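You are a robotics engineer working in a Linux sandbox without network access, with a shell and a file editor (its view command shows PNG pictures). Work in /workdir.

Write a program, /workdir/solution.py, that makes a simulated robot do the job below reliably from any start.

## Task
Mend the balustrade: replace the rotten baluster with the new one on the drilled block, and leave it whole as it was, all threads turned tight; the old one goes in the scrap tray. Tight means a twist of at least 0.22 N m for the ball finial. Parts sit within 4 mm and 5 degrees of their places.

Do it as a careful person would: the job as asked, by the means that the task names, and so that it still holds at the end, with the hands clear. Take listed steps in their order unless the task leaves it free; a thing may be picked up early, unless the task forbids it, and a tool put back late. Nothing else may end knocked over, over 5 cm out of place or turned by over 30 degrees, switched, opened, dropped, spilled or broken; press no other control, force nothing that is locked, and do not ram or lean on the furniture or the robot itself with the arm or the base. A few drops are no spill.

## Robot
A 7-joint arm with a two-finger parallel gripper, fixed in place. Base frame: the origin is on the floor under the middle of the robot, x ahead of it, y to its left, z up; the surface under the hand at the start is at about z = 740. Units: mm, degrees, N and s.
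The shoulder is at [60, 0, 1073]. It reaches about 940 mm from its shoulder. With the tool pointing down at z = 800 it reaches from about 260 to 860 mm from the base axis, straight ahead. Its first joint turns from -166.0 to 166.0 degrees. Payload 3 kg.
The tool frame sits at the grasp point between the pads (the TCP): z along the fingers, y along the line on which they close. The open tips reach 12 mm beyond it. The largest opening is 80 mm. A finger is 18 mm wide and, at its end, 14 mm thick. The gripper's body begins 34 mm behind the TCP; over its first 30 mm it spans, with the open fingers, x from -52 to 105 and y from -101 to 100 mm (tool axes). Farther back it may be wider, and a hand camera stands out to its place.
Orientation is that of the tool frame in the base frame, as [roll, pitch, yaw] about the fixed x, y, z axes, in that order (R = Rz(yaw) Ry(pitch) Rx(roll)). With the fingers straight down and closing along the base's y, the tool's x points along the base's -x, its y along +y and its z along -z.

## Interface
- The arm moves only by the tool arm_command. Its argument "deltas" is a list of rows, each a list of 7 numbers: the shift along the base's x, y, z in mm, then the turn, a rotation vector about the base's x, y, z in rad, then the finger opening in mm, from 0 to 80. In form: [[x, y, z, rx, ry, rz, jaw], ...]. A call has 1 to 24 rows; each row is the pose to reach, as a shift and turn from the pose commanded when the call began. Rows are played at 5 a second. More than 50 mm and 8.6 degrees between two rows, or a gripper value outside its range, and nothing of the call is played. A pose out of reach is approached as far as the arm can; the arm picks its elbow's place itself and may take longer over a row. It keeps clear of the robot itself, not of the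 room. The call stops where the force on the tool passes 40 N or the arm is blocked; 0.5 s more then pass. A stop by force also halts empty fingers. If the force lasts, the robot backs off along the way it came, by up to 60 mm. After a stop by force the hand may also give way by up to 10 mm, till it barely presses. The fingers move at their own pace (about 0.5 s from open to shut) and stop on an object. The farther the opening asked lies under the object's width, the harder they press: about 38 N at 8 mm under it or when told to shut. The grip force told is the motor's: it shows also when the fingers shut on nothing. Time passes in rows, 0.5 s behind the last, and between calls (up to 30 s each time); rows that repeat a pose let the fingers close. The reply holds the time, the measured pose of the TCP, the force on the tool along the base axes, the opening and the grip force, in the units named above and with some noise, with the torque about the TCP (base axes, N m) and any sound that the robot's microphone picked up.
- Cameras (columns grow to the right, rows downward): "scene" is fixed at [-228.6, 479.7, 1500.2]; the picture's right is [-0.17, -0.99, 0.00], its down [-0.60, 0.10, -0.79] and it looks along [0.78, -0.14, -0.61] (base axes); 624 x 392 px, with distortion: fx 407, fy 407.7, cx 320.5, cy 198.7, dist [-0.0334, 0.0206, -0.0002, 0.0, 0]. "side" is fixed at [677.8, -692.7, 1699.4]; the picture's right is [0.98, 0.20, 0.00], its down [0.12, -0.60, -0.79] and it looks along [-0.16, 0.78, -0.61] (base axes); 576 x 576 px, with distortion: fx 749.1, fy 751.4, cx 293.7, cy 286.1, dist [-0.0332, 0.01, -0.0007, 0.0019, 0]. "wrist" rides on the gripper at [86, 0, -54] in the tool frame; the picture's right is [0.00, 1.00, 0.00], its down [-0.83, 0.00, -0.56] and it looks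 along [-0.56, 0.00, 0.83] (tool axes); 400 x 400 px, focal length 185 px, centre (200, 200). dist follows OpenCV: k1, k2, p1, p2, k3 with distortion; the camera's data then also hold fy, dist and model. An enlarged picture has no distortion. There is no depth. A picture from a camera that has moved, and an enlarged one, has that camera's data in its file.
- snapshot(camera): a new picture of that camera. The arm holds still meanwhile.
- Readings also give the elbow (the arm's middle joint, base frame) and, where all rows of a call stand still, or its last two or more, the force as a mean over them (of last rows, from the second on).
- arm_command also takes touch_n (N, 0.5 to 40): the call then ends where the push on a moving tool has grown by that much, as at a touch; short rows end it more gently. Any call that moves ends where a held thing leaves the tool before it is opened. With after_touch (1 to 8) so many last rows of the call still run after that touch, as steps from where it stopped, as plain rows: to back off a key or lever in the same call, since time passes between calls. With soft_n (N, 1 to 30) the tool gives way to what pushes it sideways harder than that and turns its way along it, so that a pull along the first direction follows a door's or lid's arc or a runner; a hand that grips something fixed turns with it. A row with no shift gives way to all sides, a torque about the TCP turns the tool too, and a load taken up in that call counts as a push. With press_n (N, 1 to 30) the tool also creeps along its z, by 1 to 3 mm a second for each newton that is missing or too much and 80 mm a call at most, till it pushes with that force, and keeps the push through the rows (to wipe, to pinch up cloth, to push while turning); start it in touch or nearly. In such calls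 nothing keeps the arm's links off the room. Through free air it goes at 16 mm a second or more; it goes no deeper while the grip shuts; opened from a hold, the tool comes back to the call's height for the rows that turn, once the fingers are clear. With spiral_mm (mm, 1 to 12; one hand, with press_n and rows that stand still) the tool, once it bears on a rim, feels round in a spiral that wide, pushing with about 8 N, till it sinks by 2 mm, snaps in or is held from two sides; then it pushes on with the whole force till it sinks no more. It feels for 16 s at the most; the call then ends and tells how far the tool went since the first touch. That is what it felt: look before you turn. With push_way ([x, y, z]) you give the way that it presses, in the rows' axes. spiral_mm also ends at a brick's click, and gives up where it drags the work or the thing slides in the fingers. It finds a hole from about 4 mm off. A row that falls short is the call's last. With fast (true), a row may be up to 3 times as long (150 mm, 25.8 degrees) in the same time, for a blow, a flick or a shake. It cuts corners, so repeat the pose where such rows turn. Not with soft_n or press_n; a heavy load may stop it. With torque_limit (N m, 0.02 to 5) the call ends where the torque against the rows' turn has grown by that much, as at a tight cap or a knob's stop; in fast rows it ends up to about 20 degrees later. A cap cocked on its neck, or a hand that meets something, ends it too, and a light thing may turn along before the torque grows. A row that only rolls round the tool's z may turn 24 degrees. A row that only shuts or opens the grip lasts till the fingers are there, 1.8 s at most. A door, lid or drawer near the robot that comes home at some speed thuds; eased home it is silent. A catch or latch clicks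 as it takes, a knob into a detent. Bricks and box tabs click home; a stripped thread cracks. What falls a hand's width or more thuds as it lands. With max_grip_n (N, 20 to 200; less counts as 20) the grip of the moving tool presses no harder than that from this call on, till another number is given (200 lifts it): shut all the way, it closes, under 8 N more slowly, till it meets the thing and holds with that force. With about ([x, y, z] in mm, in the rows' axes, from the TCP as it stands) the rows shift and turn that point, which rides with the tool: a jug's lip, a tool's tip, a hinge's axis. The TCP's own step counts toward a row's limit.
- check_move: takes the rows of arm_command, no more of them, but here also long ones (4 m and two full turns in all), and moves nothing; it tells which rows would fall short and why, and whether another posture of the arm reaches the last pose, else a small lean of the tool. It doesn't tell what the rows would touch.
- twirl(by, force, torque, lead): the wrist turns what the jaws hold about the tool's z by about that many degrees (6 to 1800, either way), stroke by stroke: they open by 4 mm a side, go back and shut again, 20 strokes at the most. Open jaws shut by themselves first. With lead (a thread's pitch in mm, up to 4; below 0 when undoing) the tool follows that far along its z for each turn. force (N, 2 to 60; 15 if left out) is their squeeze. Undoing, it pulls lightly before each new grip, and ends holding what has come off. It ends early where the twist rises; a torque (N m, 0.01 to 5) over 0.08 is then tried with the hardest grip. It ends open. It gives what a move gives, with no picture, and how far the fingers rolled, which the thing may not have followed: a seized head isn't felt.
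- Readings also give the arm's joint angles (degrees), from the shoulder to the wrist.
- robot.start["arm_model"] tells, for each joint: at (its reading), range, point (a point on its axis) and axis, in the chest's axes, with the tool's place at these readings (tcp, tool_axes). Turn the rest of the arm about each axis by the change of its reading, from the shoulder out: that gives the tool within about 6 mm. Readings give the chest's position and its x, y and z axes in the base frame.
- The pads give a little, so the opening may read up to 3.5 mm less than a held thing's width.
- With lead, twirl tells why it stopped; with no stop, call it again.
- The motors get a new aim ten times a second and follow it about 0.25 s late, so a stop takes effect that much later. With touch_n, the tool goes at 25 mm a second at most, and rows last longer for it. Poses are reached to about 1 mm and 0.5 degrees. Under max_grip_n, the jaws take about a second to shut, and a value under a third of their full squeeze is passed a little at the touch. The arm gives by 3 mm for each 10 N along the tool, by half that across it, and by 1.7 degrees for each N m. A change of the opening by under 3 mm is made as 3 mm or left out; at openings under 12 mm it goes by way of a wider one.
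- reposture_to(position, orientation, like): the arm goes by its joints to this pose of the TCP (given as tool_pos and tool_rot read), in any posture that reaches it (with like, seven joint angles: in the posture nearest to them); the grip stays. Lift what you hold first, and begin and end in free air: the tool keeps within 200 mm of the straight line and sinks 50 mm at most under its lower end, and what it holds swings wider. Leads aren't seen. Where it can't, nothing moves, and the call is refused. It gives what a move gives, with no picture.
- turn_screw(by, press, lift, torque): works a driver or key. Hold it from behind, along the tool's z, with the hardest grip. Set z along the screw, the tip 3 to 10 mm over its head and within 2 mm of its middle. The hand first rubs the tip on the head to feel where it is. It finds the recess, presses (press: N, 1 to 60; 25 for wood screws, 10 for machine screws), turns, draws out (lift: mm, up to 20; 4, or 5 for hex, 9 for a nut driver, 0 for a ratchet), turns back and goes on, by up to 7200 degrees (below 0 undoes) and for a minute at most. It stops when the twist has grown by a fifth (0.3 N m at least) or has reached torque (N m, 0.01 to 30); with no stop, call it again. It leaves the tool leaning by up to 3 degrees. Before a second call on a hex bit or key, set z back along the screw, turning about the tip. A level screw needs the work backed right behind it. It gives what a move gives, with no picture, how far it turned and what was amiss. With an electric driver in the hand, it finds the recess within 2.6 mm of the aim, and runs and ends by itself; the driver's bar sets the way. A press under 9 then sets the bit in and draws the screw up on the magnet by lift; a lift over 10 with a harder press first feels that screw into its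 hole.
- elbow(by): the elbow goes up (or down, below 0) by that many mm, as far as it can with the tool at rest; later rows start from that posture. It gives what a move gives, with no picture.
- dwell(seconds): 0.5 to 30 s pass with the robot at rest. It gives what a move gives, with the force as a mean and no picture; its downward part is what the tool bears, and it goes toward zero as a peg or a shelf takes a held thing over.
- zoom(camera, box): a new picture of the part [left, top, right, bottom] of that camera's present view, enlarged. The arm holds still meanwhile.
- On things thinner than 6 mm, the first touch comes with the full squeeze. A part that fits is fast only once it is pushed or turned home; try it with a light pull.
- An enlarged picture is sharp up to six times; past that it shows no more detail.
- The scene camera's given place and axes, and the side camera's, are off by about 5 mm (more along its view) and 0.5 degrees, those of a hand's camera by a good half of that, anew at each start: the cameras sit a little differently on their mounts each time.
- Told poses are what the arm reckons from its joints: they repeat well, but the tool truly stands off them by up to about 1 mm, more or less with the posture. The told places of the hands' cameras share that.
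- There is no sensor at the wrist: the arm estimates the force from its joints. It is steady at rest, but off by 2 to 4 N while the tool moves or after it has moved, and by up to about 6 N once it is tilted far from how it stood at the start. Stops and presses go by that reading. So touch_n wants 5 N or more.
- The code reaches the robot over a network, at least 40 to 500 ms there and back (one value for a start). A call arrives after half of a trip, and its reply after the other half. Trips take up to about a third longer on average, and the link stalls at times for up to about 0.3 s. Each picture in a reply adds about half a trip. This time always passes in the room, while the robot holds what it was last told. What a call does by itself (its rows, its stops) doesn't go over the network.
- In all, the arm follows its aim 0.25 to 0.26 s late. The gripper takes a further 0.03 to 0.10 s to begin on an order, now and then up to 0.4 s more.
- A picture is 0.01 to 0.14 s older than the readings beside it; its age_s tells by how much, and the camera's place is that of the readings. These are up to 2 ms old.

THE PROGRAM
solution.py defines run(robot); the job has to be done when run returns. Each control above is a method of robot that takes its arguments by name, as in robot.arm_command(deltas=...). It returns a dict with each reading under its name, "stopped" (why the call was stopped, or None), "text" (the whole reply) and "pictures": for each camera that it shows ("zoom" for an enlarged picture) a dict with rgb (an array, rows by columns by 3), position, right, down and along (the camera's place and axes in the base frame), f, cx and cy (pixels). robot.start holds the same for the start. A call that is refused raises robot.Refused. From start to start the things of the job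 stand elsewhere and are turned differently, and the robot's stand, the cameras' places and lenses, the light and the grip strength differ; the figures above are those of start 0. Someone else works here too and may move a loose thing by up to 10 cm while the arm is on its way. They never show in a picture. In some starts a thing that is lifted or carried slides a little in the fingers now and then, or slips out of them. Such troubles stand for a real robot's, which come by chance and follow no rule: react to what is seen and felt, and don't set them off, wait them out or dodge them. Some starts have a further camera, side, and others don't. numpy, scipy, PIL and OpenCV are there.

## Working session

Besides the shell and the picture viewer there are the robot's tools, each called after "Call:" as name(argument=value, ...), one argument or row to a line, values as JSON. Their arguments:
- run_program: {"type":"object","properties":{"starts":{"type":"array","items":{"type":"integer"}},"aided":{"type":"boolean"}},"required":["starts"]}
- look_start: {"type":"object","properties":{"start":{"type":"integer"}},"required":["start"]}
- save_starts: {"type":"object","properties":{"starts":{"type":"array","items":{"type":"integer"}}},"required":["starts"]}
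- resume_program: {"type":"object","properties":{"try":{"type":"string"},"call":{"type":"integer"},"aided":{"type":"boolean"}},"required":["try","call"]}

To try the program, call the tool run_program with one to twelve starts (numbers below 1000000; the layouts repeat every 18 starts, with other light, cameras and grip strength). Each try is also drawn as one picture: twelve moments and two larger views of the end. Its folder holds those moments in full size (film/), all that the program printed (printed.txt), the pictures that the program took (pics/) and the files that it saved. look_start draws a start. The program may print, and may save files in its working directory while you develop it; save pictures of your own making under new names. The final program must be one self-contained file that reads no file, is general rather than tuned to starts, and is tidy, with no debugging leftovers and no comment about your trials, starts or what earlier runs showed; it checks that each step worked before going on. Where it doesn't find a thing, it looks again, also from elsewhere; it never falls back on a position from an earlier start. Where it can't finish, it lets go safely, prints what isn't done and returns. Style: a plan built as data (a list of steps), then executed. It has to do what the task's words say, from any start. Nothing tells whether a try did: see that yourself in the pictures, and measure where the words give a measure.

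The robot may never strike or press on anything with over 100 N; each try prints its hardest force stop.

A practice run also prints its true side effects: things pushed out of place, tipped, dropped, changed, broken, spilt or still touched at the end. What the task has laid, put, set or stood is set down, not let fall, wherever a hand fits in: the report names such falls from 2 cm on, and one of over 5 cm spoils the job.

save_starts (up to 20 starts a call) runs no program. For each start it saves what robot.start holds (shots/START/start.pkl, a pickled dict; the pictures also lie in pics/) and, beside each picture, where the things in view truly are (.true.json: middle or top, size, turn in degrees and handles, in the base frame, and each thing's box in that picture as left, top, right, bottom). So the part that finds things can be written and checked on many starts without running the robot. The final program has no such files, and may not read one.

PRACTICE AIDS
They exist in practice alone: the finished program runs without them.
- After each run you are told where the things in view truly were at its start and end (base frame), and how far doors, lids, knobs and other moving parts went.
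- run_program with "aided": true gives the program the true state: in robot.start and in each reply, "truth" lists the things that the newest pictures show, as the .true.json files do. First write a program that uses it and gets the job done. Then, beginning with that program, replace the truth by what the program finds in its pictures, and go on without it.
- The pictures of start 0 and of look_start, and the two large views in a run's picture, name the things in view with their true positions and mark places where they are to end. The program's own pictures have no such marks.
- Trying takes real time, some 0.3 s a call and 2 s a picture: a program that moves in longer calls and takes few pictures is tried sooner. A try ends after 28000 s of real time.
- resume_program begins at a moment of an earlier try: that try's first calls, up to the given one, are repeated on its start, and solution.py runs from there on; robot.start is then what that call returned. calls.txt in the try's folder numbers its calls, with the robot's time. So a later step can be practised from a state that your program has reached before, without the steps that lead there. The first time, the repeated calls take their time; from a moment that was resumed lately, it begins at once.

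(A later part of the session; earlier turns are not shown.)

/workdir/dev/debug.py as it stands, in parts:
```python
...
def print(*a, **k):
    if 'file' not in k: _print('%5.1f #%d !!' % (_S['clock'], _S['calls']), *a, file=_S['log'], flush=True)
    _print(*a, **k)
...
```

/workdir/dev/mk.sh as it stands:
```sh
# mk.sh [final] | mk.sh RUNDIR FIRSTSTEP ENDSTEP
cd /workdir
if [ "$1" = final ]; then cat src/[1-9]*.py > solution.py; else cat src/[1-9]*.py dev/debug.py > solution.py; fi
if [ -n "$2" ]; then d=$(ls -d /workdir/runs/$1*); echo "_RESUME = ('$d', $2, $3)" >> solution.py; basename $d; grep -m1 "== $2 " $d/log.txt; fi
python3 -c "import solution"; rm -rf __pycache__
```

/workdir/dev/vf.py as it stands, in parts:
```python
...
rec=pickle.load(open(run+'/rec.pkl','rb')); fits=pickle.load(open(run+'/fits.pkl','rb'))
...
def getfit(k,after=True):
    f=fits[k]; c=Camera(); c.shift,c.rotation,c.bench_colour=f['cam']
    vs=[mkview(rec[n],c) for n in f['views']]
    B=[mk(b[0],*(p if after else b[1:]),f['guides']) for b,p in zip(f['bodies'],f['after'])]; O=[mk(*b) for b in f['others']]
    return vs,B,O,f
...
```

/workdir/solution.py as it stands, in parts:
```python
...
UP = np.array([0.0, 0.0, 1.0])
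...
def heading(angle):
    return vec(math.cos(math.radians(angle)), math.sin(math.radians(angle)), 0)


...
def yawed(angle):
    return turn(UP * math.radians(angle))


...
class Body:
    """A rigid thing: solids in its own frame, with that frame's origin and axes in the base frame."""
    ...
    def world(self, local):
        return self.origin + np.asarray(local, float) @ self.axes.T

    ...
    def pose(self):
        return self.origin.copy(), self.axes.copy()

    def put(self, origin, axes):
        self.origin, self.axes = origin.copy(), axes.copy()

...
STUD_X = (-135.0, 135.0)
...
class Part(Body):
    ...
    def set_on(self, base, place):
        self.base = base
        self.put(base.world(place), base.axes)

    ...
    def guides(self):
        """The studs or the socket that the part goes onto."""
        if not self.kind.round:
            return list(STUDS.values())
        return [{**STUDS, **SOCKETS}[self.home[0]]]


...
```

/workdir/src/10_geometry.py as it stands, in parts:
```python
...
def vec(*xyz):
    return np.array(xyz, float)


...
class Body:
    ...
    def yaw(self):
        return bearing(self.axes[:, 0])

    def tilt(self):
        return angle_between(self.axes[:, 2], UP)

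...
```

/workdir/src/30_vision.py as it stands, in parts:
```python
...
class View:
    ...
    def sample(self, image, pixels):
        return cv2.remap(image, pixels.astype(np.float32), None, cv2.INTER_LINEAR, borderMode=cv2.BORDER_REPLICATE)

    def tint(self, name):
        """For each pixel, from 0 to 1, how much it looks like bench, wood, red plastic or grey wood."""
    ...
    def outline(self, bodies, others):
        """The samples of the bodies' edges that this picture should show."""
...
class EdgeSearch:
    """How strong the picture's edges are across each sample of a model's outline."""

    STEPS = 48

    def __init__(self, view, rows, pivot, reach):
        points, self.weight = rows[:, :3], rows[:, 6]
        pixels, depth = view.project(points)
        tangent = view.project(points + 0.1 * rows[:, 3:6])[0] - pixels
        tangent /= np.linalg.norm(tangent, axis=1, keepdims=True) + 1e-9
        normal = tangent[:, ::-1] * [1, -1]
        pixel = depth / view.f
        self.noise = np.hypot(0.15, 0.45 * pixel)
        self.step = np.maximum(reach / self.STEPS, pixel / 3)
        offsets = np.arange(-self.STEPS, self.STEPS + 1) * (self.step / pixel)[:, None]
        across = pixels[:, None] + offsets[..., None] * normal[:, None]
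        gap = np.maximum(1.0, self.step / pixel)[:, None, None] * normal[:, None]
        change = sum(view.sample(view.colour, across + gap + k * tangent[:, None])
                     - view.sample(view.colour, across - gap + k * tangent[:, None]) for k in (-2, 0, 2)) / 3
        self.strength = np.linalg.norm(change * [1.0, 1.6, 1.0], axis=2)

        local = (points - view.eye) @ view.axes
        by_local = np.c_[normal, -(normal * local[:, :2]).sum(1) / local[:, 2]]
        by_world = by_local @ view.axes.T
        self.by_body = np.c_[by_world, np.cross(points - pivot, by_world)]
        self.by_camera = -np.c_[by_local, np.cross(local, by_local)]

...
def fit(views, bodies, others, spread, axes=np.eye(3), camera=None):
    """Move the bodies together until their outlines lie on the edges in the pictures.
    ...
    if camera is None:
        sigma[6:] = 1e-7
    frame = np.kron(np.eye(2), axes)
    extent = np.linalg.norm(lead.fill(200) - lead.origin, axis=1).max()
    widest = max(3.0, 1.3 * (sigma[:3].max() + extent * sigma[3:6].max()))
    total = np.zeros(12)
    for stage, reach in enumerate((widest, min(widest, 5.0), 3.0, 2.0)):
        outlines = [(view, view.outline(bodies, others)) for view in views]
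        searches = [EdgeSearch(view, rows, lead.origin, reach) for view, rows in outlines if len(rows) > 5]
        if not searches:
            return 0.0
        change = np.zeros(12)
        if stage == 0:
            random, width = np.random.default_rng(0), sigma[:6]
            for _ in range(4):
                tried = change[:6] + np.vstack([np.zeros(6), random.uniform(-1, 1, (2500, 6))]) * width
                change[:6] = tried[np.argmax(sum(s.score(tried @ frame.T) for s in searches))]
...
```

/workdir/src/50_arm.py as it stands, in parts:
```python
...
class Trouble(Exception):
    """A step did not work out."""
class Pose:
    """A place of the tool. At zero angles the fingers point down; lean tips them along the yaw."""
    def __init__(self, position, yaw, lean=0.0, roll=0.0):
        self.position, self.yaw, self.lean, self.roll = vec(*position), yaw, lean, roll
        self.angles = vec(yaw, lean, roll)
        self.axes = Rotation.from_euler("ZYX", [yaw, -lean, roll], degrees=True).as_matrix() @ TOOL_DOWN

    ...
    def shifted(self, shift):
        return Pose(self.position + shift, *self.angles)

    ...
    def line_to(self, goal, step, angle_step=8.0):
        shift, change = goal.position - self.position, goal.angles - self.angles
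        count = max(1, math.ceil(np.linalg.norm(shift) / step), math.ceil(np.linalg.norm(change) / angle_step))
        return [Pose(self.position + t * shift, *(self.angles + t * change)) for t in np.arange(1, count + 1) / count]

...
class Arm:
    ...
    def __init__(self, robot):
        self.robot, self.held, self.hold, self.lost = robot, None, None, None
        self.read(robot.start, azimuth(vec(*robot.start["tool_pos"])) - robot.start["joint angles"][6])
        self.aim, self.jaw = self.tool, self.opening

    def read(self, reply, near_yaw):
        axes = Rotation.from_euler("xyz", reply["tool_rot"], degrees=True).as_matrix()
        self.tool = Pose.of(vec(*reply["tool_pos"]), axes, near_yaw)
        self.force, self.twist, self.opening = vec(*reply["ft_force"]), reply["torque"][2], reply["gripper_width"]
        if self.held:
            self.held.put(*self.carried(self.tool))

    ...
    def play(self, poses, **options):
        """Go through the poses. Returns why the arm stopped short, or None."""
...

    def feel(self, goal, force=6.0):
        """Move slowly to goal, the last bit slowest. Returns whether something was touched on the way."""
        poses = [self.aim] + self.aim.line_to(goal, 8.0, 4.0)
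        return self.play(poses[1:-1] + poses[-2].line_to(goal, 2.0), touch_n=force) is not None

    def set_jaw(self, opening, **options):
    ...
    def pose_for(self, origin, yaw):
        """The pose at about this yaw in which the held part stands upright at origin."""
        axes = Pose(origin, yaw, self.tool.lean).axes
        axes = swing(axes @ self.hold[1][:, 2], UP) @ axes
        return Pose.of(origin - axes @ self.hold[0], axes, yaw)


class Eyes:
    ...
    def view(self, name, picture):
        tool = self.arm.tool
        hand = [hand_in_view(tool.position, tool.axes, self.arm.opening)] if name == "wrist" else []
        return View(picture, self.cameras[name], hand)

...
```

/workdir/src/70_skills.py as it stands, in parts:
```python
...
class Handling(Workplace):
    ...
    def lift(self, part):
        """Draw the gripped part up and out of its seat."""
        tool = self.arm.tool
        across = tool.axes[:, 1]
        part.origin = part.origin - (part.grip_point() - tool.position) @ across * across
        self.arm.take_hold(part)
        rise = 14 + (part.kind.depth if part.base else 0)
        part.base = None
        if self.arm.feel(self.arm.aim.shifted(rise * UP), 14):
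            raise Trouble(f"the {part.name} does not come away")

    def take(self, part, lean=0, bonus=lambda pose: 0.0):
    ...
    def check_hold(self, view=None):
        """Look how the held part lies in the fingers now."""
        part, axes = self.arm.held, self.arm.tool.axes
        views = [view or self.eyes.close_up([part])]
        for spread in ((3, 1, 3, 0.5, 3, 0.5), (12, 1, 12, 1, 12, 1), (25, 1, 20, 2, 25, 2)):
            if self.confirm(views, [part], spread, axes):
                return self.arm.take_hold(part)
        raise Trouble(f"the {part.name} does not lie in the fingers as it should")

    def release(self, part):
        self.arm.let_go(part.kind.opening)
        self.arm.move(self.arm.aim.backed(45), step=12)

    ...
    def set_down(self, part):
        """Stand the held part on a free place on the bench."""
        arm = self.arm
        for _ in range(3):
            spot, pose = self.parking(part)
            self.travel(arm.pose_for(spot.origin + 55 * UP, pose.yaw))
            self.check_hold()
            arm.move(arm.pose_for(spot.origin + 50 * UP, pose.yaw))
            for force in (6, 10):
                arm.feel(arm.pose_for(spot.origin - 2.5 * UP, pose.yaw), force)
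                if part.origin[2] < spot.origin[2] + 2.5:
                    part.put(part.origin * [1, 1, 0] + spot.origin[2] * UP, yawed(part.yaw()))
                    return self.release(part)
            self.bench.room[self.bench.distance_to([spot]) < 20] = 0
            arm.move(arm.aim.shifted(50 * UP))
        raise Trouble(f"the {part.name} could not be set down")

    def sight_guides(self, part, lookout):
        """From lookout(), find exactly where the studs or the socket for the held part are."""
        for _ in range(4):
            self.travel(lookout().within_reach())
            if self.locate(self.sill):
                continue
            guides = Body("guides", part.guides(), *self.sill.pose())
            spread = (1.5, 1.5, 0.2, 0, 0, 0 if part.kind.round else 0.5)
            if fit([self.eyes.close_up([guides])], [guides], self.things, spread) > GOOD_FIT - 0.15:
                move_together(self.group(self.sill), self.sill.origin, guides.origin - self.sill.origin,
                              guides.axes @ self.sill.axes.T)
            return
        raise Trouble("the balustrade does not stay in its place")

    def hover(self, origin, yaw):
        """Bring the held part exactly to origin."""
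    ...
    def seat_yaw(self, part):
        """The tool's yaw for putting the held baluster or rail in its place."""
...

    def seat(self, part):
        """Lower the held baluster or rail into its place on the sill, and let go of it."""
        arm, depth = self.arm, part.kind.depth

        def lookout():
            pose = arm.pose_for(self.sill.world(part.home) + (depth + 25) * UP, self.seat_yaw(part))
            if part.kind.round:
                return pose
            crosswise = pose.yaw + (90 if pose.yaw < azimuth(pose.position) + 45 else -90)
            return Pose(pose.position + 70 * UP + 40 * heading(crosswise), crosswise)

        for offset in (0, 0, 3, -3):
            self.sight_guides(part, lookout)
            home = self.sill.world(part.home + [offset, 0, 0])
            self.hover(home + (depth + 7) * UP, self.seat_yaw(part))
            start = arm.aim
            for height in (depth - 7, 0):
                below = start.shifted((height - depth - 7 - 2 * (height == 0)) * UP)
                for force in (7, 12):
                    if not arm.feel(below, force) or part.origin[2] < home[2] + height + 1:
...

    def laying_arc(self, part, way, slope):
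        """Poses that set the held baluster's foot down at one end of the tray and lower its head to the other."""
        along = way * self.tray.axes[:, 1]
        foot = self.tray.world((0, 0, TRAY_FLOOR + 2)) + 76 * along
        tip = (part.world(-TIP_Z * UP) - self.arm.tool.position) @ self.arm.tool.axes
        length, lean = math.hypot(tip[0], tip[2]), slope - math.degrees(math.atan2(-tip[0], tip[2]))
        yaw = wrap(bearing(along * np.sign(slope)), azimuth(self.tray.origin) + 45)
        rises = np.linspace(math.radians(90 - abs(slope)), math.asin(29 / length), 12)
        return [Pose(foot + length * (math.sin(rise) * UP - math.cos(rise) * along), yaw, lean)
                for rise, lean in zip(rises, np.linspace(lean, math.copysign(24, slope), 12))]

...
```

View /workdir/dev/m.png

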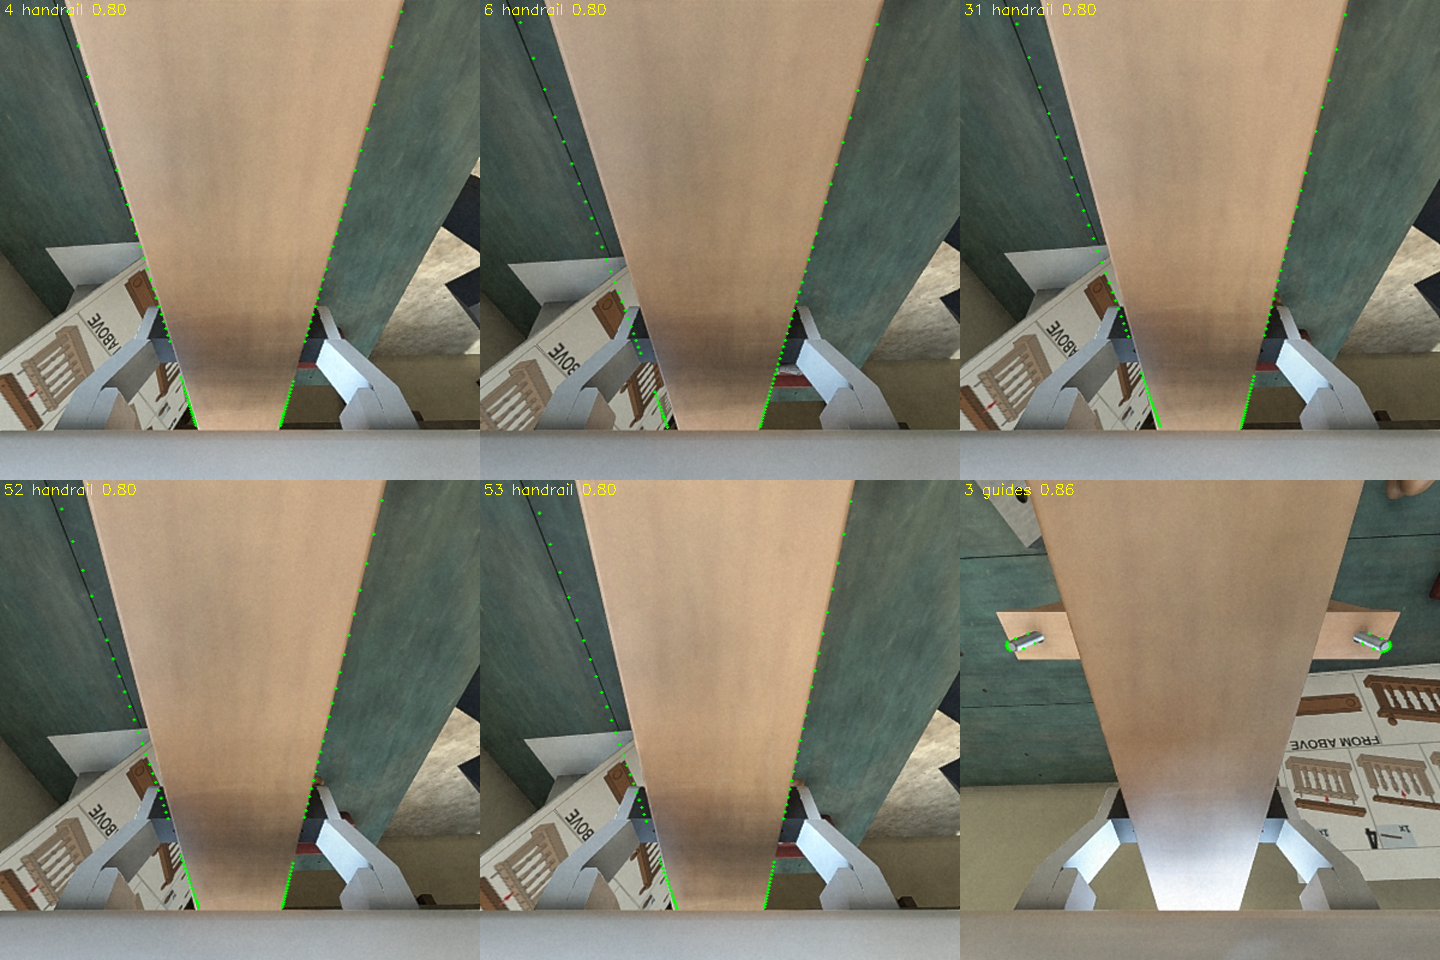

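```bash
cd /workdir && python3 - <<'E'
p='src/30_vision.py'; s=open(p).read()
s=s.replace('''        self.strength = np.linalg.norm(change * [1.0, 1.6, 1.0], axis=2)
''','''        on_bench = np.minimum(*(view.sample(view.tint("bench"), across + k * gap) for k in (-4, 4)))
        self.strength = np.linalg.norm(change * [1.0, 1.6, 1.0], axis=2) * (1 - on_bench)
''')
s=s.replace('''    """How strong the picture's edges are across each sample of a model's outline."""''','''    """How strong the picture's edges are across each sample of a model's outline; marks on the bench don't count."""''')
open(p,'w').write(s)
E
cat > dev/refit.py <<'E'
"""refit.py run [filter] : redo logged fits with the present code, print those that differ"""
import sys; flt=sys.argv[2] if len(sys.argv)>2 else ''; show=len(sys.argv)>3; sys.argv=['x',sys.argv[1]]
exec(open('/workdir/dev/vf.py').read())
n=0
for k,f in enumerate(fits):
    if 'search' in f['who'] or 'find_balustrade' in f['who'] or flt not in ' '.join(f['who'])+' '+f['bodies'][0][0]: continue
    vs,B,O,f=getfit(k,after=False); s=fit(vs,B,O,f['spread'],*f['axes']); b=B[0]; n+=1
    d=np.linalg.norm(b.origin-f['after'][0][0])
    ts=[t for t in rec[f['views'][-1]]['truth'] or [] if t.get('centre') and b.name.split()[-1] in t['name']]
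    t=min(ts,key=lambda t:np.linalg.norm(vec(*t['centre'])-b.origin)) if ts else {}
    if show or d>0.4 or abs(s-f['share'])>0.05: print(k,f['who'][1],b.name,'%.2f->%.2f'%(f['share'],s),f['after'][0][0],'->',b.origin,'yaw %.1f tilt %.1f'%(b.yaw(),b.tilt()),t.get('centre'),t.get('tilt'))
print(n,'fits')
E
python3 dev/refit.py 019 check_hold all | head -30; python3 dev/refit.py 015_start13; python3 dev/refit.py 015_start5
```

```text
4 check_hold handrail 0.80->0.80 [676.13 325.54 968.63] -> [676.13 325.54 968.64] yaw 133.0 tilt 0.2 [676.0, 326.0, 969.0] 0
5 check_hold handrail 0.80->0.80 [676.79 325.32 955.03] -> [676.48 325.01 954.18] yaw 133.0 tilt 0.3 [676.0, 326.0, 955.0] 0
6 check_hold handrail 0.80->0.80 [678.28 326.55 934.98] -> [676.59 325.04 930.54] yaw 133.0 tilt 0.1 [676.0, 326.0, 931.0] 0
9 check_hold handrail 0.80->0.80 [674.17 324.22 963.78] -> [674.17 324.22 963.78] yaw 132.9 tilt 0.0 [674.0, 325.0, 964.0] 0
10 check_hold handrail 0.80->0.80 [676.84 325.08 954.74] -> [676.84 325.08 954.74] yaw 132.9 tilt 0.1 [677.0, 326.0, 955.0] 0
11 check_hold handrail 0.80->0.80 [677.23 325.9  932.38] -> [676.7  325.15 930.62] yaw 132.9 tilt 0.2 [677.0, 326.0, 931.0] 0
14 check_hold handrail 0.80->0.80 [673.71 326.96 967.32] -> [673.72 326.96 967.34] yaw 132.1 tilt 1.9 [674.0, 327.0, 968.0] 2
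15 check_hold handrail 0.80->0.80 [674.12 327.56 961.94] -> [674.12 327.56 961.95] yaw 132.0 tilt 0.2 [674.0, 328.0, 962.0] 0
18 check_hold handrail 0.80->0.80 [678.67 323.04 969.04] -> [678.67 323.04 969.05] yaw 132.4 tilt 0.6 [678.0, 324.0, 969.0] 1
19 check_hold handrail 0.80->0.80 [678.36 323.46 962.1 ] -> [678.37 323.46 962.1 ] yaw 132.7 tilt 0.2 [678.0, 324.0, 962.0] 0
20 check_hold handrail 0.80->0.80 [419.7  249.69 805.83] -> [419.7  249.69 805.83] yaw 125.1 tilt 0.1 [420.0, 250.0, 806.0] 0
25 check_hold handrail 0.80->0.80 [675.02 324.72 968.56] -> [675.01 324.71 968.55] yaw 132.4 tilt 0.2 [675.0, 325.0, 969.0] 0
26 check_hold handrail 0.80->0.80 [675.91 326.22 954.91] -> [675.5  325.82 953.76] yaw 132.5 tilt 0.3 [676.0, 327.0, 954.0] 0
27 check_hold handrail 0.78->0.80 [676.56 326.44 932.83] -> [675.87 325.59 930.66] yaw 132.4 tilt 0.2 [676.0, 326.0, 931.0] 0
30 check_hold handrail 0.80->0.80 [674.53 324.75 967.24] -> [674.53 324.75 967.23] yaw 131.7 tilt 1.6 [675.0, 325.0, 967.0] 1
31 check_hold handrail 0.80->0.80 [676.36 325.89 956.2 ] -> [676.21 325.65 955.64] yaw 132.2 tilt 2.7 [676.0, 326.0, 956.0] 3
32 check_hold handrail 0.80->0.80 [676.28 326.22 932.13] -> [675.81 325.59 930.59] yaw 132.3 tilt 0.2 [676.0, 326.0, 931.0] 0
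35 check_hold handrail 0.80->0.80 [673.5  327.12 967.42] -> [673.5  327.12 967.41] yaw 131.3 tilt 2.3 [674.0, 327.0, 968.0] 2
36 check_hold handrail 0.80->0.80 [675.24 328.82 962.02] -> [675.24 328.82 962.02] yaw 131.3 tilt 0.2 [675.0, 329.0, 962.0] 0
39 check_hold handrail 0.80->0.80 [678.27 323.01 969.16] -> [678.27 323.01 969.16] yaw 132.1 tilt 0.3 [679.0, 323.0, 969.0] 0
40 check_hold handrail 0.80->0.80 [679.01 324.22 962.95] -> [678.65 323.81 961.85] yaw 132.6 tilt 0.2 [679.0, 324.0, 962.0] 0
41 check_hold handrail 0.80->0.80 [419.86 248.76 805.05] -> [419.86 248.76 805.05] yaw 124.8 tilt 1.2 [420.0, 249.0, 805.0] 1
46 check_hold handrail 0.80->0.80 [676.68 324.84 968.49] -> [676.67 324.83 968.48] yaw 132.1 tilt 0.0 [677.0, 326.0, 969.0] 0
47 check_hold handrail 0.80->0.80 [676.69 325.24 954.48] -> [676.69 325.24 954.47] yaw 132.2 tilt 0.1 [677.0, 326.0, 955.0] 0
48 check_hold handrail 0.80->0.80 [677.23 326.51 932.84] -> [676.56 325.62 930.67] yaw 132.2 tilt 0.2 [677.0, 326.0, 931.0] 0
51 check_hold handrail 0.80->0.80 [675.96 323.55 966.22] -> [675.96 323.55 966.22] yaw 131.7 tilt 1.4 [676.0, 325.0, 966.0] 1
52 check_hold handrail 0.80->0.80 [677.52 325.58 955.66] -> [677.39 325.31 955.11] yaw 131.7 tilt 3.0 [677.0, 326.0, 956.0] 3
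53 check_hold handrail 0.80->0.80 [677.56 326.43 951.42] -> [676.82 325.64 948.93] yaw 132.0 tilt 4.5 [677.0, 326.0, 950.0] 5
28 fits
45 reach_for rotten baluster 0.94->0.76 [826.39 179.33 840.62] -> [826.37 179.38 840.55] yaw 62.0 tilt 0.1 [828.0, 177.0, 841.0] 0
34 fits
49 check_hold rotten baluster 0.95->0.90 [  45.32  560.03 1118.44] -> [  45.31  559.98 1118.49] yaw -132.4 tilt 7.6 [44.0, 559.0, 1119.0] 8
24 fits
```

```bash
cd /workdir && python3 - <<'E'
p='src/30_vision.py'; s=open(p).read()
s=s.replace('''        on_bench = np.minimum(*(view.sample(view.tint("bench"), across + k * gap) for k in (-4, 4)))
        self.strength = np.linalg.norm(change * [1.0, 1.6, 1.0], axis=2) * (1 - on_bench)
''','''        self.strength = np.linalg.norm(change * [1.0, 1.6, 1.0], axis=2)
        if body.tint == "wood":     # lines drawn on the bench are no edges of it
            self.strength *= 1 - np.minimum(*(view.sample(view.tint("bench"), across + k * gap) for k in (-4, 4)))
''')
s=s.replace("outline; marks on the bench don't count.","outline.")
s=s.replace("def __init__(self, view, rows, pivot, reach):","def __init__(self, view, rows, body, reach):")
s=s.replace("np.cross(points - pivot, by_world)","np.cross(points - body.origin, by_world)")
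s=s.replace("EdgeSearch(view, rows, lead.origin, reach)","EdgeSearch(view, rows, lead, reach)")
open(p,'w').write(s)

p='src/50_arm.py'; s=open(p).read()
s=s.replace('''    def feel(self, goal, force=6.0):
        """Move slowly to goal, the last bit slowest. Returns whether something was touched on the way."""
        poses = [self.aim] + self.aim.line_to(goal, 8.0, 4.0)
        return self.play(poses[1:-1] + poses[-2].line_to(goal, 2.0), touch_n=force) is not None
''','''    def feel(self, goal, force=7.0):
        """Move slowly to goal, the last bit slowest. Returns whether something is in the way."""
        for _ in range(4):
            poses, start = [self.aim] + self.aim.line_to(goal, 8.0, 4.0), self.tool.position
            if not self.play(poses[1:-1] + poses[-2].line_to(goal, 2.0), touch_n=force):
                return False
            if min(np.linalg.norm(self.tool.position - place) for place in (start, goal.position)) < 4:
                break
        return True

    def pull(self, distance):
        """Lift lightly. Returns whether the hand came up with no more than the weight of a part in it."""
        start, weight = self.aim, self.force[2]
        if not self.feel(start.shifted(distance * UP), 9) and self.force[2] > weight - 11:
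            return True
        self.feel(start, 12)
        return False
''')
open(p,'w').write(s)

p='src/70_skills.py'; s=open(p).read()
s=s.replace('''        rise = 14 + (part.kind.depth if part.base else 0)
        part.base = None
        if self.arm.feel(self.arm.aim.shifted(rise * UP), 14):
            raise Trouble(f"the {part.name} does not come away")
''','''        base, part.base = part.base, None
        if not self.arm.pull(14 + (part.kind.depth if base else 0)):
            part.base = base
            self.release(part)
            raise Trouble(f"the {part.name} does not come away")
''')
s=s.replace('''((3, 1, 3, 0.5, 3, 0.5), (12, 1, 12, 1, 12, 1), (25, 1, 20, 2, 25, 2))''','''((3, 0.5, 3, 0.3, 3, 0.3), (12, 1, 12, 1, 12, 1), (25, 1, 20, 2, 25, 2))''')
s=s.replace('''            for force in (6, 10):
                arm.feel(arm.pose_for(spot.origin - 2.5 * UP, pose.yaw), force)
                if part.origin[2] < spot.origin[2] + 2.5:
                    part.put(part.origin * [1, 1, 0] + spot.origin[2] * UP, yawed(part.yaw()))
                    return self.release(part)
''','''            arm.feel(arm.pose_for(spot.origin - 2 * UP, pose.yaw), 6)
            if part.origin[2] < spot.origin[2] + 3.5:
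                part.put(part.origin * [1, 1, 0] + spot.origin[2] * UP, yawed(part.yaw()))
                return self.release(part)
''')
s=s.replace('''guides = Body("guides", part.guides(), *self.sill.pose())''','''guides = Body("guides", part.guides(), *self.sill.pose(), tint="grey")''')
a=s.index('''        for offset in (0, 0, 3, -3):'''); b=s.index("    def laying_arc")
s=s[:a]+'''        for offset in (0, 0, 1.5, -1.5):
            self.sight_guides(part, lookout)
            home = self.sill.world(part.home + [offset, 0, 0])
            self.hover(home + (depth + 7) * UP, self.seat_yaw(part))
            start = arm.aim
            if self.enter(part, home[2] + depth):
                arm.feel(start.shifted(-(depth + 8.5) * UP), 8)
                if part.origin[2] < home[2] + 3.5:
                    part.set_on(self.sill, part.home)
                    return self.release(part)
            if not arm.pull(start.position[2] - arm.aim.position[2]):
                arm.lost = part
                self.release(part)
                raise Trouble(f"the {part.name} is stuck")
        raise Trouble(f"the {part.name} did not go into its place")

'''+s[b:]
s=s.replace('''    def seat(self, part):''','''    def enter(self, part, rim):
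        """Lower the held part 6 mm past the height where it meets its guides. Returns whether it took them all."""
        arm = self.arm
        goal = arm.aim.shifted((rim - 6 - part.origin[2]) * UP)
        poses = arm.aim.line_to(goal.shifted(7 * UP), 3.0)
        for k in range(1, 19):
            sway = 0.0 if part.kind.round else 1.3 * min(1, (18 - k) / 3)
            poses.append(Pose(goal.position + sway * heading(60 * k) + 7 * (1 - k / 18) * UP,
                              goal.yaw + 0.3 * sway * math.sin(k / 2), goal.lean, goal.roll))
        arm.play(poses, touch_n=12)
        self.check_hold()
        ends = part.world([(0, 0, 0)] if part.kind.round else [(x, 0, 0) for x in STUD_X])
        return ends[:, 2].max() < rim - 2.7

    def seat(self, part):''')
open(p,'w').write(s)
E
sh dev/mk.sh 018_start0 10 99;  echo "Arm.lost = None" >> solution.py
```

```text
018_start0
489.1 #213 == 10 put the handrail back
```

Call:
resume_program(
  try="018_start0",
  call=213,
  aided=true,
)

```text
start 0: the program ran to its end; ended at 1216 s after 411 calls; force stops 0; side effects: none; picture: runs/020_start0/film.png
truly, at the start (base frame, mm): balustrade sill middle [675.0, 327.0, 846.0], turned -48.0 degrees; baluster middle [621.0, 387.0, 841.0], turned -48.0 degrees; baluster middle [727.0, 102.0, 829.0], turned -20.0 degrees; baluster middle [694.0, 307.0, 841.0], turned -48.0 degrees; baluster middle [730.0, 267.0, 841.0], turned -48.0 degrees; drilled rail middle [675.0, 327.0, 913.0], turned -48.0 degrees; handrail middle [675.0, 327.0, 931.0], turned -48.0 degrees; ball finial middle [585.0, 427.0, 965.0], turned -48.0 degrees; ball finial middle [766.0, 227.0, 965.0], turned -48.0 degrees; rotten baluster middle [657.0, 347.0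, 841.0], turned -48.0 degrees; scrap tray top [324.0, 536.0, 744.0], turned -45.0 degrees
truly, at the end (base frame, mm): balustrade sill middle [452.0, 406.0, 846.0], turned -173.0 degrees; baluster middle [532.0, 416.0, 841.0], turned -173.0 degrees; baluster middle [479.0, 409.0, 841.0], turned 176.0 degrees; baluster middle [425.0, 403.0, 841.0], turned -173.0 degrees; baluster middle [371.0, 396.0, 841.0], turned -173.0 degrees; drilled rail middle [452.0, 406.0, 913.0], turned -173.0 degrees; handrail middle [452.0, 406.0, 931.0], turned -173.0 degrees; ball finial middle [586.0, 423.0, 965.0], turned -104.0 degrees; ball finial middle [801.0, 9.0, 763.0], turned -114.0 degrees; rotten baluster middle [322.0, 540.0, 757.0], turned -46.0 degrees; scrap tray top [325.0, 545.0, 744.0], turned -46.0 degrees
screw the first finial tight: the sill is not to be seen
screw the first finial tight: the sill is not to be seen
screw the first finial tight: the sill is not to be seen
Not done: screw the first finial tight; check the balustrade; stand clear
```

```bash
cd /workdir; grep -v search runs/020_start0/log.txt | cut -c1-170 | grep -v "travel<" | head -85
```

```text
  0.0 #213 == 10 put the handrail back
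493.4 #215 fit0 confirm<locate v0 handrail 1 0.74 [420.6 249.8 750.8] yaw 125.3 tilt 0.0 d [ 0.6  0.2 -0.2] true [420.0, 250.0, 751.0] -55.0 0
499.4 #217    reach_for<take<put_in 9 {'touch_n': 8} [420.8 250.  754.5] F [ 1.2  1.4 -0.2] Tz -0.11 w 74.5  
499.4 #218 fit1 confirm<reach_for v1 handrail 1 0.80 [420.3 249.6 750.5] yaw 125.2 tilt 0.1 d [-0.3 -0.2 -0.3] true [420.0, 250.0, 751.0] -55.0 0
501.4 #219    move<reach_for<take 1  [420.7 249.1 754.6] F [ 1.2  1.5 -0.6] Tz -0.13 w 74.5  
502.7 #220    shut_on<take<put_in 1 {'max_grip_n': 200} [420.7 249.1 754.5] F [ 1.2  1.3 -0.5] Tz -0.09 w 49.9  
504.8 #221    pull<lift<take 5 {'touch_n': 9} [420.5 249.4 767.9] F [ 0.9  1.8 -3.1] Tz -0.27 w 49.9  
509.8 #223 fit2 confirm<locate v2 sill 6 0.85 [676.1 325.7 740. ] yaw 132.8 tilt 0.0 d [ 0.  -0.2  0.5] true [675.0, 326.0, 846.0] -47.0 0
509.8 #224 fit3 sight_guides<seat v3 guides 1 0.83 [675.9 325.7 740. ] yaw 132.8 tilt 0.0 d [-0.2  0.  -0. ] 
515.6 #226 fit4 confirm<check_hold v4 handrail 1 0.80 [675.8 325.4 969.2] yaw 132.6 tilt 0.2 d [-0.5 -0.4  0.8] true [676.0, 326.0, 970.0] -48.0 0
517.6 #227    move<hover<seat 1  [676.6 325.3 972. ] F [ 0.   1.2 -3. ] Tz -0.13 w 49.9  
518.8 #228    move<hover<seat 1  [676.9 326.2 971.2] F [ 0.1  1.2 -3. ] Tz -0.04 w 49.9  
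523.7 #229    seat<put_in<f 20 {'touch_n': 12} [677.2 325.8 960. ] F [-1.2  0.5 -0.8] Tz -0.16 w 49.9  
523.7 #230 fit5 confirm<check_hold v5 handrail 1 0.80 [676.5 326.  956.2] yaw 132.7 tilt 0.3 d [ 0.2  0.2 -0.6] true [677.0, 327.0, 957.0] -47.0 0
527.1 #231    seat<put_in<f 7 {'touch_n': 8} [677.1 326.1 934.3] F [0.5 0.1 2.8] Tz -0.31 w 49.9  
528.9 #232    let_go<release<seat 1  [676.9 326.1 934.3] F [0.9 0.5 0.9] Tz -0.19 w 73.9  
530.6 #233    move<release<seat 4  [676.8 325.9 977.5] F [ 0.9  1.5 -0.2] Tz -0.19 w 73.9  
530.6 #233 == 11 screw the second finial tight
536.5 #235 fit6 confirm<locate v6 second finial 1 0.95 [419.8 410.4 769.5] yaw 32.1 tilt 0.0 d [ 0.2 -0.   0.9] true [419.0, 412.0, 763.0] -56.0 0
541.8 #237    reach_for<take<screw_on 9 {'touch_n': 8} [420.1 410.2 769.2] F [1.9 1.8 0.2] Tz -0.08 w 51.9  
541.8 #238 fit7 confirm<reach_for v7 second finial 1 0.90 [419.9 410.1 769. ] yaw 32.1 tilt 0.2 d [ 0.1 -0.3 -0.5] true [419.0, 412.0, 763.0] -56.0 0
543.6 #239    move<reach_for<take 1  [419.9 410.2 769.2] F [1.8 1.7 0.2] Tz -0.09 w 51.9  
544.9 #240    shut_on<take<screw_on 1 {'max_grip_n': 200} [419.7 410.2 768.4] F [ 1.5  1.8 -0.1] Tz -0.17 w 33.3  
546.9 #241    pull<lift<take 5 {'touch_n': 9} [420.1 409.9 783. ] F [0.6 1.5 0.6] Tz -0.21 w 33.3  
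552.5 #243 fit8 confirm<locate v8 sill 7 0.86 [676.2 326.2 739.3] yaw 132.8 tilt 0.0 d [ 0.4  0.5 -0.7] true [675.0, 326.0, 846.0] -47.0 0
552.5 #244 fit9 sight_guides<start_thread v9 guides 1 0.79 [675.8 325.6 739.3] yaw 132.8 tilt 0.0 d [-0.5 -0.6  0. ] 
555.3 #246 fit10 confirm<check_hold v10 second finial 1 0.92 [584.2 422.4 984.9] yaw 132.4 tilt 0.1 d [-0.7 -2.1 -0.5] true [584.0, 423.0, 979.0] 43.0 0
557.1 #247    move<hover<start_thread 1  [585.  426.2 984.5] F [ 1.   0.7 -0.4] Tz 0.0 w 33.1  
558.2 #248    move<hover<start_thread 1  [584.9 426.2 984.7] F [ 1.   0.7 -0.3] Tz 0.0 w 33.1  
560.0 #249    start_thread<screw_on<f 4 {'touch_n': 8} [584.3 427.  978.3] F [0.5 0.2 4.3] Tz -0.11 w 32.8  
565.7 #250    screw_on<f<attempt 24  [582.6 424.5 977.4] F [-0.8  5.   5.3] Tz -0.13 w 32.8  
569.5 #251    screw_on<f<attempt 14  [582.6 426.9 977.2] F [2.  2.9 7.7] Tz -0.21 w 32.8  
570.6 #252    move<start_thread<screw_on 1  [582.6 426.9 977.2] F [2.5 3.1 3.7] Tz -0.2 w 32.8  
571.8 #253    move<comes_away<start_thread 1  [582.1 426.6 977.2] F [ 1.2  3.1 -2.6] Tz -0.16 w 32.8  
573.0 #254    move<comes_away<start_thread 1  [582.1 426.5 977.2] F [-2.3  3.8  1.9] Tz -0.18 w 32.8  
574.8 #255    let_go<start_thread<screw_on 1  [582.1 426.6 977.3] F [0.8 1.2 1.4] Tz -0.14 w 51.9  
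584.2 #258 fit11 confirm<locate v11 sill 8 0.83 [675.8 326.1 739.1] yaw 133.1 tilt 0.0 d [ 0.   0.5 -0.2] true [675.0, 326.0, 846.0] -47.0 0
584.2 #258 fit12 confirm<locate v11 second finial 1 0.88 [583.3 424.3 976.9] yaw 133.1 tilt 0.0 d [-0.3 -0.5  0.7] true [583.0, 425.0, 971.0] 113.0 0
589.6 #260    reach_for<grip_ball<tighten 9 {'touch_n': 8} [583.7 424.4 975.6] F [1.  1.1 1. ] Tz 0.0 w 51.9  
589.6 #261 fit13 confirm<reach_for v12 second finial 1 0.83 [584.  424.9 977.1] yaw 133.1 tilt 0.1 d [0.7 0.7 0.2] true [583.0, 425.0, 971.0] 113.0 0
591.5 #262    move<reach_for<grip_ball 1  [583.7 424.4 975.9] F [1.  1.1 0.9] Tz 0.01 w 51.9  
592.8 #263    shut_on<tighten<screw_on 1 {'max_grip_n': 200} [583.8 425.7 976.1] F [1.  2.9 0.9] Tz -0.06 w 33.9  
596.6 #264    tighten<screw_on<f 14 {'torque_limit': 0.25} [583.9 426.3 974.9] F [-0.5  3.7 -0.6] Tz -0.22 w 33.9  
598.0 #265    tighten<screw_on<f 1  [583.7 424.9 974.9] F [ 0.3  1.5 -0.7] Tz -0.1 w 51.9  
601.8 #266    tighten<screw_on<f 14  [584.  425.  974.8] F [0.  1.  1.1] Tz -0.03 w 51.9  
603.2 #267    shut_on<tighten<screw_on 1 {'max_grip_n': 200} [583.8 425.1 974.6] F [-0.5  1.7  1. ] Tz -0.11 w 32.8  
607.7 #268    tighten<screw_on<f 14 {'torque_limit': 0.25} [584.4 424.4 973.7] F [-0.4 -1.5  0.1] Tz -0.29 w 32.8  
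608.9 #269    tighten<screw_on<f 1  [584.6 425.1 973.7] F [ 0.3  1.7 -0.2] Tz -0.03 w 51.9  
612.7 #270    tighten<screw_on<f 14  [584.2 425.4 973.8] F [0.5 1.4 0.5] Tz -0.13 w 51.9  
614.4 #271    shut_on<tighten<screw_on 1 {'max_grip_n': 200} [584.2 425.4 973.9] F [0.  2.2 0.2] Tz -0.19 w 33.1  
619.8 #272    tighten<screw_on<f 14 {'torque_limit': 0.25} [583.6 426.  973. ] F [-0.4  2.4 -0.3] Tz -0.09 w 33.1  
621.1 #273    tighten<screw_on<f 1  [584.9 424.7 972.8] F [ 0.9  1.2 -0.4] Tz -0.29 w 51.9  
625.0 #274    tighten<screw_on<f 14  [584.  424.9 972.8] F [0.4 0.4 0.4] Tz -0.11 w 51.9  
626.4 #275    shut_on<tighten<screw_on 1 {'max_grip_n': 200} [584.  425.  972.8] F [0.  1.2 0.6] Tz -0.1 w 33.9  
630.2 #276    tighten<screw_on<f 14 {'torque_limit': 0.25} [584.1 424.6 971.8] F [1.3 0.5 0.2] Tz -0.28 w 33.9  
631.5 #277    tighten<screw_on<f 1  [584.1 424.7 971.8] F [1.2 1.3 0.2] Tz -0.25 w 51.9  
635.3 #278    tighten<screw_on<f 14  [584.  425.2 972.3] F [ 0.   1.  -0.7] Tz -0.2 w 51.9  
636.6 #279    shut_on<tighten<screw_on 1 {'max_grip_n': 200} [584.2 425.1 972.5] F [ 0.4  2.  -0.6] Tz -0.06 w 32.5  
640.4 #280    tighten<screw_on<f 13 {'torque_limit': 0.25} [583.9 424.8 971.5] F [-0.9  0.5  2.3] Tz -0.11 w 32.5  
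642.1 #281    tighten<screw_on<f 4 {'torque_limit': 0.25} [584.  424.9 971.4] F [0.6 0.5 3. ] Tz -0.25 w 32.5  
643.3 #282    tighten<screw_on<f 1  [583.8 425.  970.3] F [0.  0.6 0.4] Tz -0.01 w 52.5  
647.0 #283    tighten<screw_on<f 14  [584.6 424.9 970.7] F [1.3 0.7 0.2] Tz -0.21 w 52.5  
648.4 #284    shut_on<tighten<screw_on 1 {'max_grip_n': 200} [584.3 425.3 970.9] F [1.1 0.5 0.1] Tz -0.15 w 33.9  
656.7 #285    tighten<screw_on<f 23 {'torque_limit': 0.25} [584.2 424.7 970.4] F [0.2 0.9 1. ] Tz -0.03 w 33.9  
662.2 #286    tighten<screw_on<f 23 {'torque_limit': 0.25} [583.7 425.1 970. ] F [-2.6  0.2  0.6] Tz -0.16 w 33.9  
666.4 #287    tighten<screw_on<f 12 {'torque_limit': 0.25} [583.9 425.3 969.7] F [1.  1.9 0.8] Tz -0.09 w 33.9  
667.8 #288    tighten<screw_on<f 1  [583.9 425.3 969.7] F [1.  1.9 0.9] Tz -0.08 w 51.9  
671.6 #289    tighten<screw_on<f 14  [583.6 425.6 969.8] F [ 0.5  0.8 -1.3] Tz -0.03 w 51.9  
672.9 #290    shut_on<tighten<screw_on 1 {'max_grip_n': 200} [584.5 425.2 969.9] F [-0.4  0.8 -1.1] Tz -0.01 w 33.9  
678.5 #291    tighten<screw_on<f 23 {'torque_limit': 0.25} [584.4 424.4 969.8] F [1.2 0.8 0.4] Tz -0.09 w 33.9  
680.8 #292    tighten<screw_on<f 23 {'torque_limit': 0.25} [584.2 424.4 969.7] F [0.9 0.9 0.4] Tz -0.09 w 33.9 stopped in row 5: the torque grew by the amount asked; the 
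682.4 #293    tighten<screw_on<f 24 {'torque_limit': 0.25} [584.1 424.3 969.7] F [1.8 1.  1.2] Tz -0.85 w 33.9 stopped in row 4: the torque grew by the amount asked; the 
683.6 #294    tighten<screw_on<f 24 {'torque_limit': 0.25} [584.1 424.3 969.7] F [1.9 1.2 1.1] Tz -0.64 w 33.9 stopped in row 2: the torque grew by the amount asked; the 
685.0 #295    tighten<screw_on<f 24 {'torque_limit': 0.25} [584.  424.3 969.7] F [1.  1.4 1.3] Tz -0.51 w 33.9 stopped in row 2: the torque grew by the amount asked; the 
686.3 #296    tighten<screw_on<f 24 {'torque_limit': 0.25} [584.1 424.3 969.7] F [-0.4  2.2  1.8] Tz -0.52 w 33.9 stopped in row 2: the torque grew by the amount asked; t
687.6 #297    tighten<screw_on<f 23 {'torque_limit': 0.25} [584.  424.3 969.7] F [0.5 1.2 2.3] Tz -0.79 w 33.9 stopped in row 2: the torque grew by the amount asked; the 
688.9 #298    tighten<screw_on<f 23 {'torque_limit': 0.25} [583.9 424.2 969.7] F [0.7 1.8 1.9] Tz -0.79 w 33.9 stopped in row 2: the torque grew by the amount asked; the 
690.2 #299    tighten<screw_on<f 23 {'torque_limit': 0.25} [583.4 424.7 969.5] F [-1.6  2.1  1.3] Tz -0.42 w 33.9 stopped in row 2: the torque grew by the amount asked; t
691.5 #300    tighten<screw_on<f 24 {'torque_limit': 0.25} [583.2 424.5 969.5] F [-0.4  1.6  1. ] Tz -0.46 w 33.9 stopped in row 2: the torque grew by the amount asked; t
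692.8 #301    tighten<screw_on<f 24 {'torque_limit': 0.25} [583.  424.5 969.5] F [0.2 2.3 1.6] Tz -0.72 w 33.6 stopped in row 2: the torque grew by the amount asked; the 
694.0 #302    tighten<screw_on<f 24 {'torque_limit': 0.25} [582.9 424.4 969.5] F [1.2 1.7 1.4] Tz -0.59 w 33.3 stopped in row 2: the torque grew by the amount asked; the 
695.4 #303    tighten<screw_on<f 24 {'torque_limit': 0.25} [582.6 423.4 969.5] F [-0.2 -0.1  0.7] Tz -0.35 w 33.1 stopped in row 2: the torque grew by the amount asked; t
696.6 #304    tighten<screw_on<f 23 {'torque_limit': 0.25} [583.  424.  969.5] F [-0.5  1.2  2.3] Tz -0.17 w 32.8 stopped in row 2: the torque grew by the amount asked; t
697.9 #305    tighten<screw_on<f 24 {'torque_limit': 0.25} [582.8 423.9 969.5] F [1.4 2.  0.4] Tz -0.49 w 32.8 stopped in row 2: the torque grew by the amount asked; the 
699.2 #306    tighten<screw_on<f 24 {'torque_limit': 0.25} [582.8 423.9 969.5] F [ 1.7  1.5 -0.1] Tz -0.49 w 32.8 stopped in row 2: the torque grew by the amount asked; t
```

```bash
cd /workdir; grep -v search runs/020_start0/log.txt | cut -c1-400 | sed -n '/#292 /p;/#293 /p'; grep -v search runs/020_start0/log.txt | cut -c1-150 | sed -n '/#307 /,$p' | awk 'NR%12==0' | head -30; tail -32 runs/012_start7/printed.txt | cut -c1-170; tail -30 dev/e8.py
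```

```text
680.8 #292    tighten<screw_on<f 23 {'torque_limit': 0.25} [584.2 424.4 969.7] F [0.9 0.9 0.4] Tz -0.09 w 33.9 stopped in row 5: the torque grew by the amount asked; the commanded pose is now the measu 
682.4 #293    tighten<screw_on<f 24 {'torque_limit': 0.25} [584.1 424.3 969.7] F [1.8 1.  1.2] Tz -0.85 w 33.9 stopped in row 4: the torque grew by the amount asked; the commanded pose is now the measu 
714.6 #318    tighten<screw_on<f 24 {'torque_limit': 0.25} [582.2 423.4 969.4] F [1.2 1.4 1.1] Tz -0.57 w 32.8 stopped in row 2: the torque grew by th
730.7 #330    tighten<screw_on<f 21 {'torque_limit': 0.25} [584.  421.8 969.3] F [1.1 2.  0.3] Tz -0.62 w 32.8 stopped in row 2: the torque grew by th
746.4 #342    tighten<screw_on<f 18 {'torque_limit': 0.25} [583.1 420.8 969.4] F [0.  1.9 0.8] Tz -0.58 w 32.8 stopped in row 2: the torque grew by th
762.5 #354    tighten<screw_on<f 14 {'torque_limit': 0.25} [582.6 419.3 969.4] F [1.1 0.2 1.2] Tz -0.79 w 32.8 stopped in row 2: the torque grew by th
778.1 #366    tighten<screw_on<f 11 {'torque_limit': 0.25} [581.1 420.8 969.3] F [ 1.8  3.3 -0.2] Tz -0.42 w 32.8 stopped in row 2: the torque grew by
793.5 #378    tighten<screw_on<f 9 {'torque_limit': 0.25} [581.6 421.7 969.3] F [1.  3.4 0.9] Tz -0.16 w 32.8 stopped in row 2: the torque grew by the
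809.3 #390    tighten<screw_on<f 7 {'torque_limit': 0.25} [582.6 421.5 969.2] F [-1.2  1.6  2.3] Tz -0.75 w 32.8 stopped in row 2: the torque grew by 
824.7 #402    tighten<screw_on<f 5 {'torque_limit': 0.25} [582.7 421.2 968.9] F [1.8 1.2 1. ] Tz -0.42 w 32.8 stopped in row 2: the torque grew by the
840.1 #414    tighten<screw_on<f 3 {'torque_limit': 0.25} [582.6 421.4 968.8] F [3.2 1.5 0.8] Tz -0.21 w 32.8 stopped in row 2: the torque grew by the
860.2 #426    tighten<screw_on<f 24  [583.7 424.1 969.4] F [0.9 1.5 0.1] Tz -0.18 w 51.9  
877.7 #438    tighten<screw_on<f 24 {'torque_limit': 0.25} [581.4 422.8 970.5] F [ 0.6  2.2 -0.1] Tz -0.71 w 32.2 stopped in row 2: the torque grew by
893.0 #450    tighten<screw_on<f 24 {'torque_limit': 0.25} [580.4 422.3 970.8] F [ 1.5  1.9 -1.4] Tz 0.0 w 32.2 stopped in row 2: the torque grew by t
908.3 #462    tighten<screw_on<f 23 {'torque_limit': 0.25} [580.6 422.7 971.1] F [ 1.4  0.7 -0.4] Tz -0.24 w 32.5 stopped in row 2: the torque grew by
924.4 #474    tighten<screw_on<f 23 {'torque_limit': 0.25} [580.8 423.8 971.4] F [0.5 0.2 1.6] Tz -0.23 w 31.9 stopped in row 3: the torque grew by th
939.4 #486    tighten<screw_on<f 23 {'torque_limit': 0.25} [581.3 423.9 971.3] F [ 1.5  2.6 -0.2] Tz -0.24 w 32.2 stopped in row 2: the torque grew by
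954.5 #498    tighten<screw_on<f 23 {'torque_limit': 0.25} [581.2 424.4 971.2] F [0.4 0.8 0.4] Tz -0.32 w 32.5 stopped in row 2: the torque grew by th
970.1 #510    tighten<screw_on<f 23 {'torque_limit': 0.25} [581.3 424.8 971.1] F [-0.1  1.7 -0.5] Tz -0.65 w 32.5 stopped in row 2: the torque grew by
985.8 #522    tighten<screw_on<f 24 {'torque_limit': 0.25} [580.3 425.9 971.1] F [-1.1  0.8  1.6] Tz -0.13 w 32.2 stopped in row 2: the torque grew by
1000.8 #534    tighten<screw_on<f 1  [582.8 425.3 971.2] F [-4.  -0.5  5.4] Tz 0.21 w 32.5  
1023.7 #545    shut_on<take<screw_on 1 {'max_grip_n': 200} [761.  -69.6 768.6] F [1.8 0.6 0.8] Tz 0.06 w 32.5  
1068.9 #560    travel<set_down<recover 1  [799.9   9.9 823. ] F [1.8 1.4 0. ] Tz -0.06 w 31.9  
1091.6 #571    reach_for<take<screw_on 9 {'touch_n': 8} [801.7   9.1 768.6] F [2.3 0.8 1.1] Tz -0.11 w 51.9  
1124.8 #586 !! screw the first finial tight: the sill is not to be seen
1151.4 #597 fit79 confirm<locate v29 first finial 1 0.95 [801.    8.9 769.2] yaw 115.1 tilt 0.0 d [ 0.4 -1.1  0.6] true [800.0, 10.0, 763.0] 35.0 0
1189.1 #612    travel<look_from_above<locate 24  [ 629.7  414.  1140.5] F [1.7 0.9 0.1] Tz -0.12 w 32.5  
1216.0 #624    travel<look_from_above<stand_clear 15  [ 496.9    6.5 1189.6] F [ 0.7 -0.5  1. ] Tz -0.17 w 70.2  
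now t 421.3 p [592.5 177.6 806.3] err [0. 0. 0.] F [ 1.  -0.4  0.9] T [ 0.    0.18 -0.01] w 70.4 0.2  ([591.0, 179.0, 761.0], -45.0, 5)
down t 422.6 p [591.8 177.4 797.5] err [-0.7 -0.2 -0.8] F [-0.8 -0.2  1.1] T [0.03 0.08 0.2 ] w 70.4 0.1  ([591.0, 179.0, 761.0], -45.0, 5)
down t 423.9 p [591.9 177.5 789.7] err [-0.6 -0.1 -0.6] F [ 0.2 -0.6  0. ] T [ 0.19 -0.03  0.01] w 70.4 0.1  ([591.0, 179.0, 761.0], -45.0, 5)
down t 425.2 p [591.9 177.5 781.9] err [-0.6 -0.1 -0.4] F [ 0.5 -1.  -0.2] T [0.06 0.09 0.09] w 70.4 0.0  ([591.0, 179.0, 761.0], -45.0, 5)
down t 426.6 p [591.8 177.6 773.8] err [-0.7  0.  -0.5] F [0.2 0.2 0. ] T [-0.13  0.18  0.01] w 70.4 0.1  ([591.0, 179.0, 761.0], -45.0, 5)
down t 427.9 p [592.2 177.8 765.5] err [-0.3  0.2 -0.8] F [ 0.2 -0.9  0.3] T [0.05 0.07 0.05] w 70.4 0.0  ([591.0, 179.0, 761.0], -45.0, 5)
def run(robot):
    A=Arm(robot); Z=np.array([0,0,1.]); A.jaw=70
    A.take(robot.snapshot(camera='scene')); A.show('now','drilled rail')
    for k in range(5):
        A.rel(-Z*8,touch_n=6); A.take(robot.snapshot(camera='scene')); A.show('down','drilled rail')
```

```bash
cd /workdir; grep -l torque_limit dev/e*.py; for r in runs/00[3-9]* runs/01[01]*; do n=$(grep -c -i -E "tight|tq|torque" $r/printed.txt); echo $r $n $(wc -l < $r/printed.txt); done; cat dev/e5.py | tail -25
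```

```text
dev/e3.py
runs/003_start17 0 53
runs/004_start17 0 18
runs/005_start17 0 57
runs/006_start7 0 21
runs/007_start7 0 20
runs/008_start7 0 2
runs/009_start7 0 24
runs/010_start7 0 26
runs/011_start7 0 11
def run(robot):
    A=Arm(robot); A.show('at'); print(A.q, robot.start['elbow'])
    for cam in ('scene','side'):
        c=robot.snapshot(camera=cam)['pictures'][cam]
        d=np.array([380,330,880])-c['position']; z=d@c['along']; u=c['cx']+c['f']*(d@c['right'])/z; v=c['cy']+c['f']*(d@c['down'])/z; h=c['f']*300/z
        A.pic(cam,[int(u-h),int(v-h*.7),int(u+h),int(v+h*.7)],cam)
```

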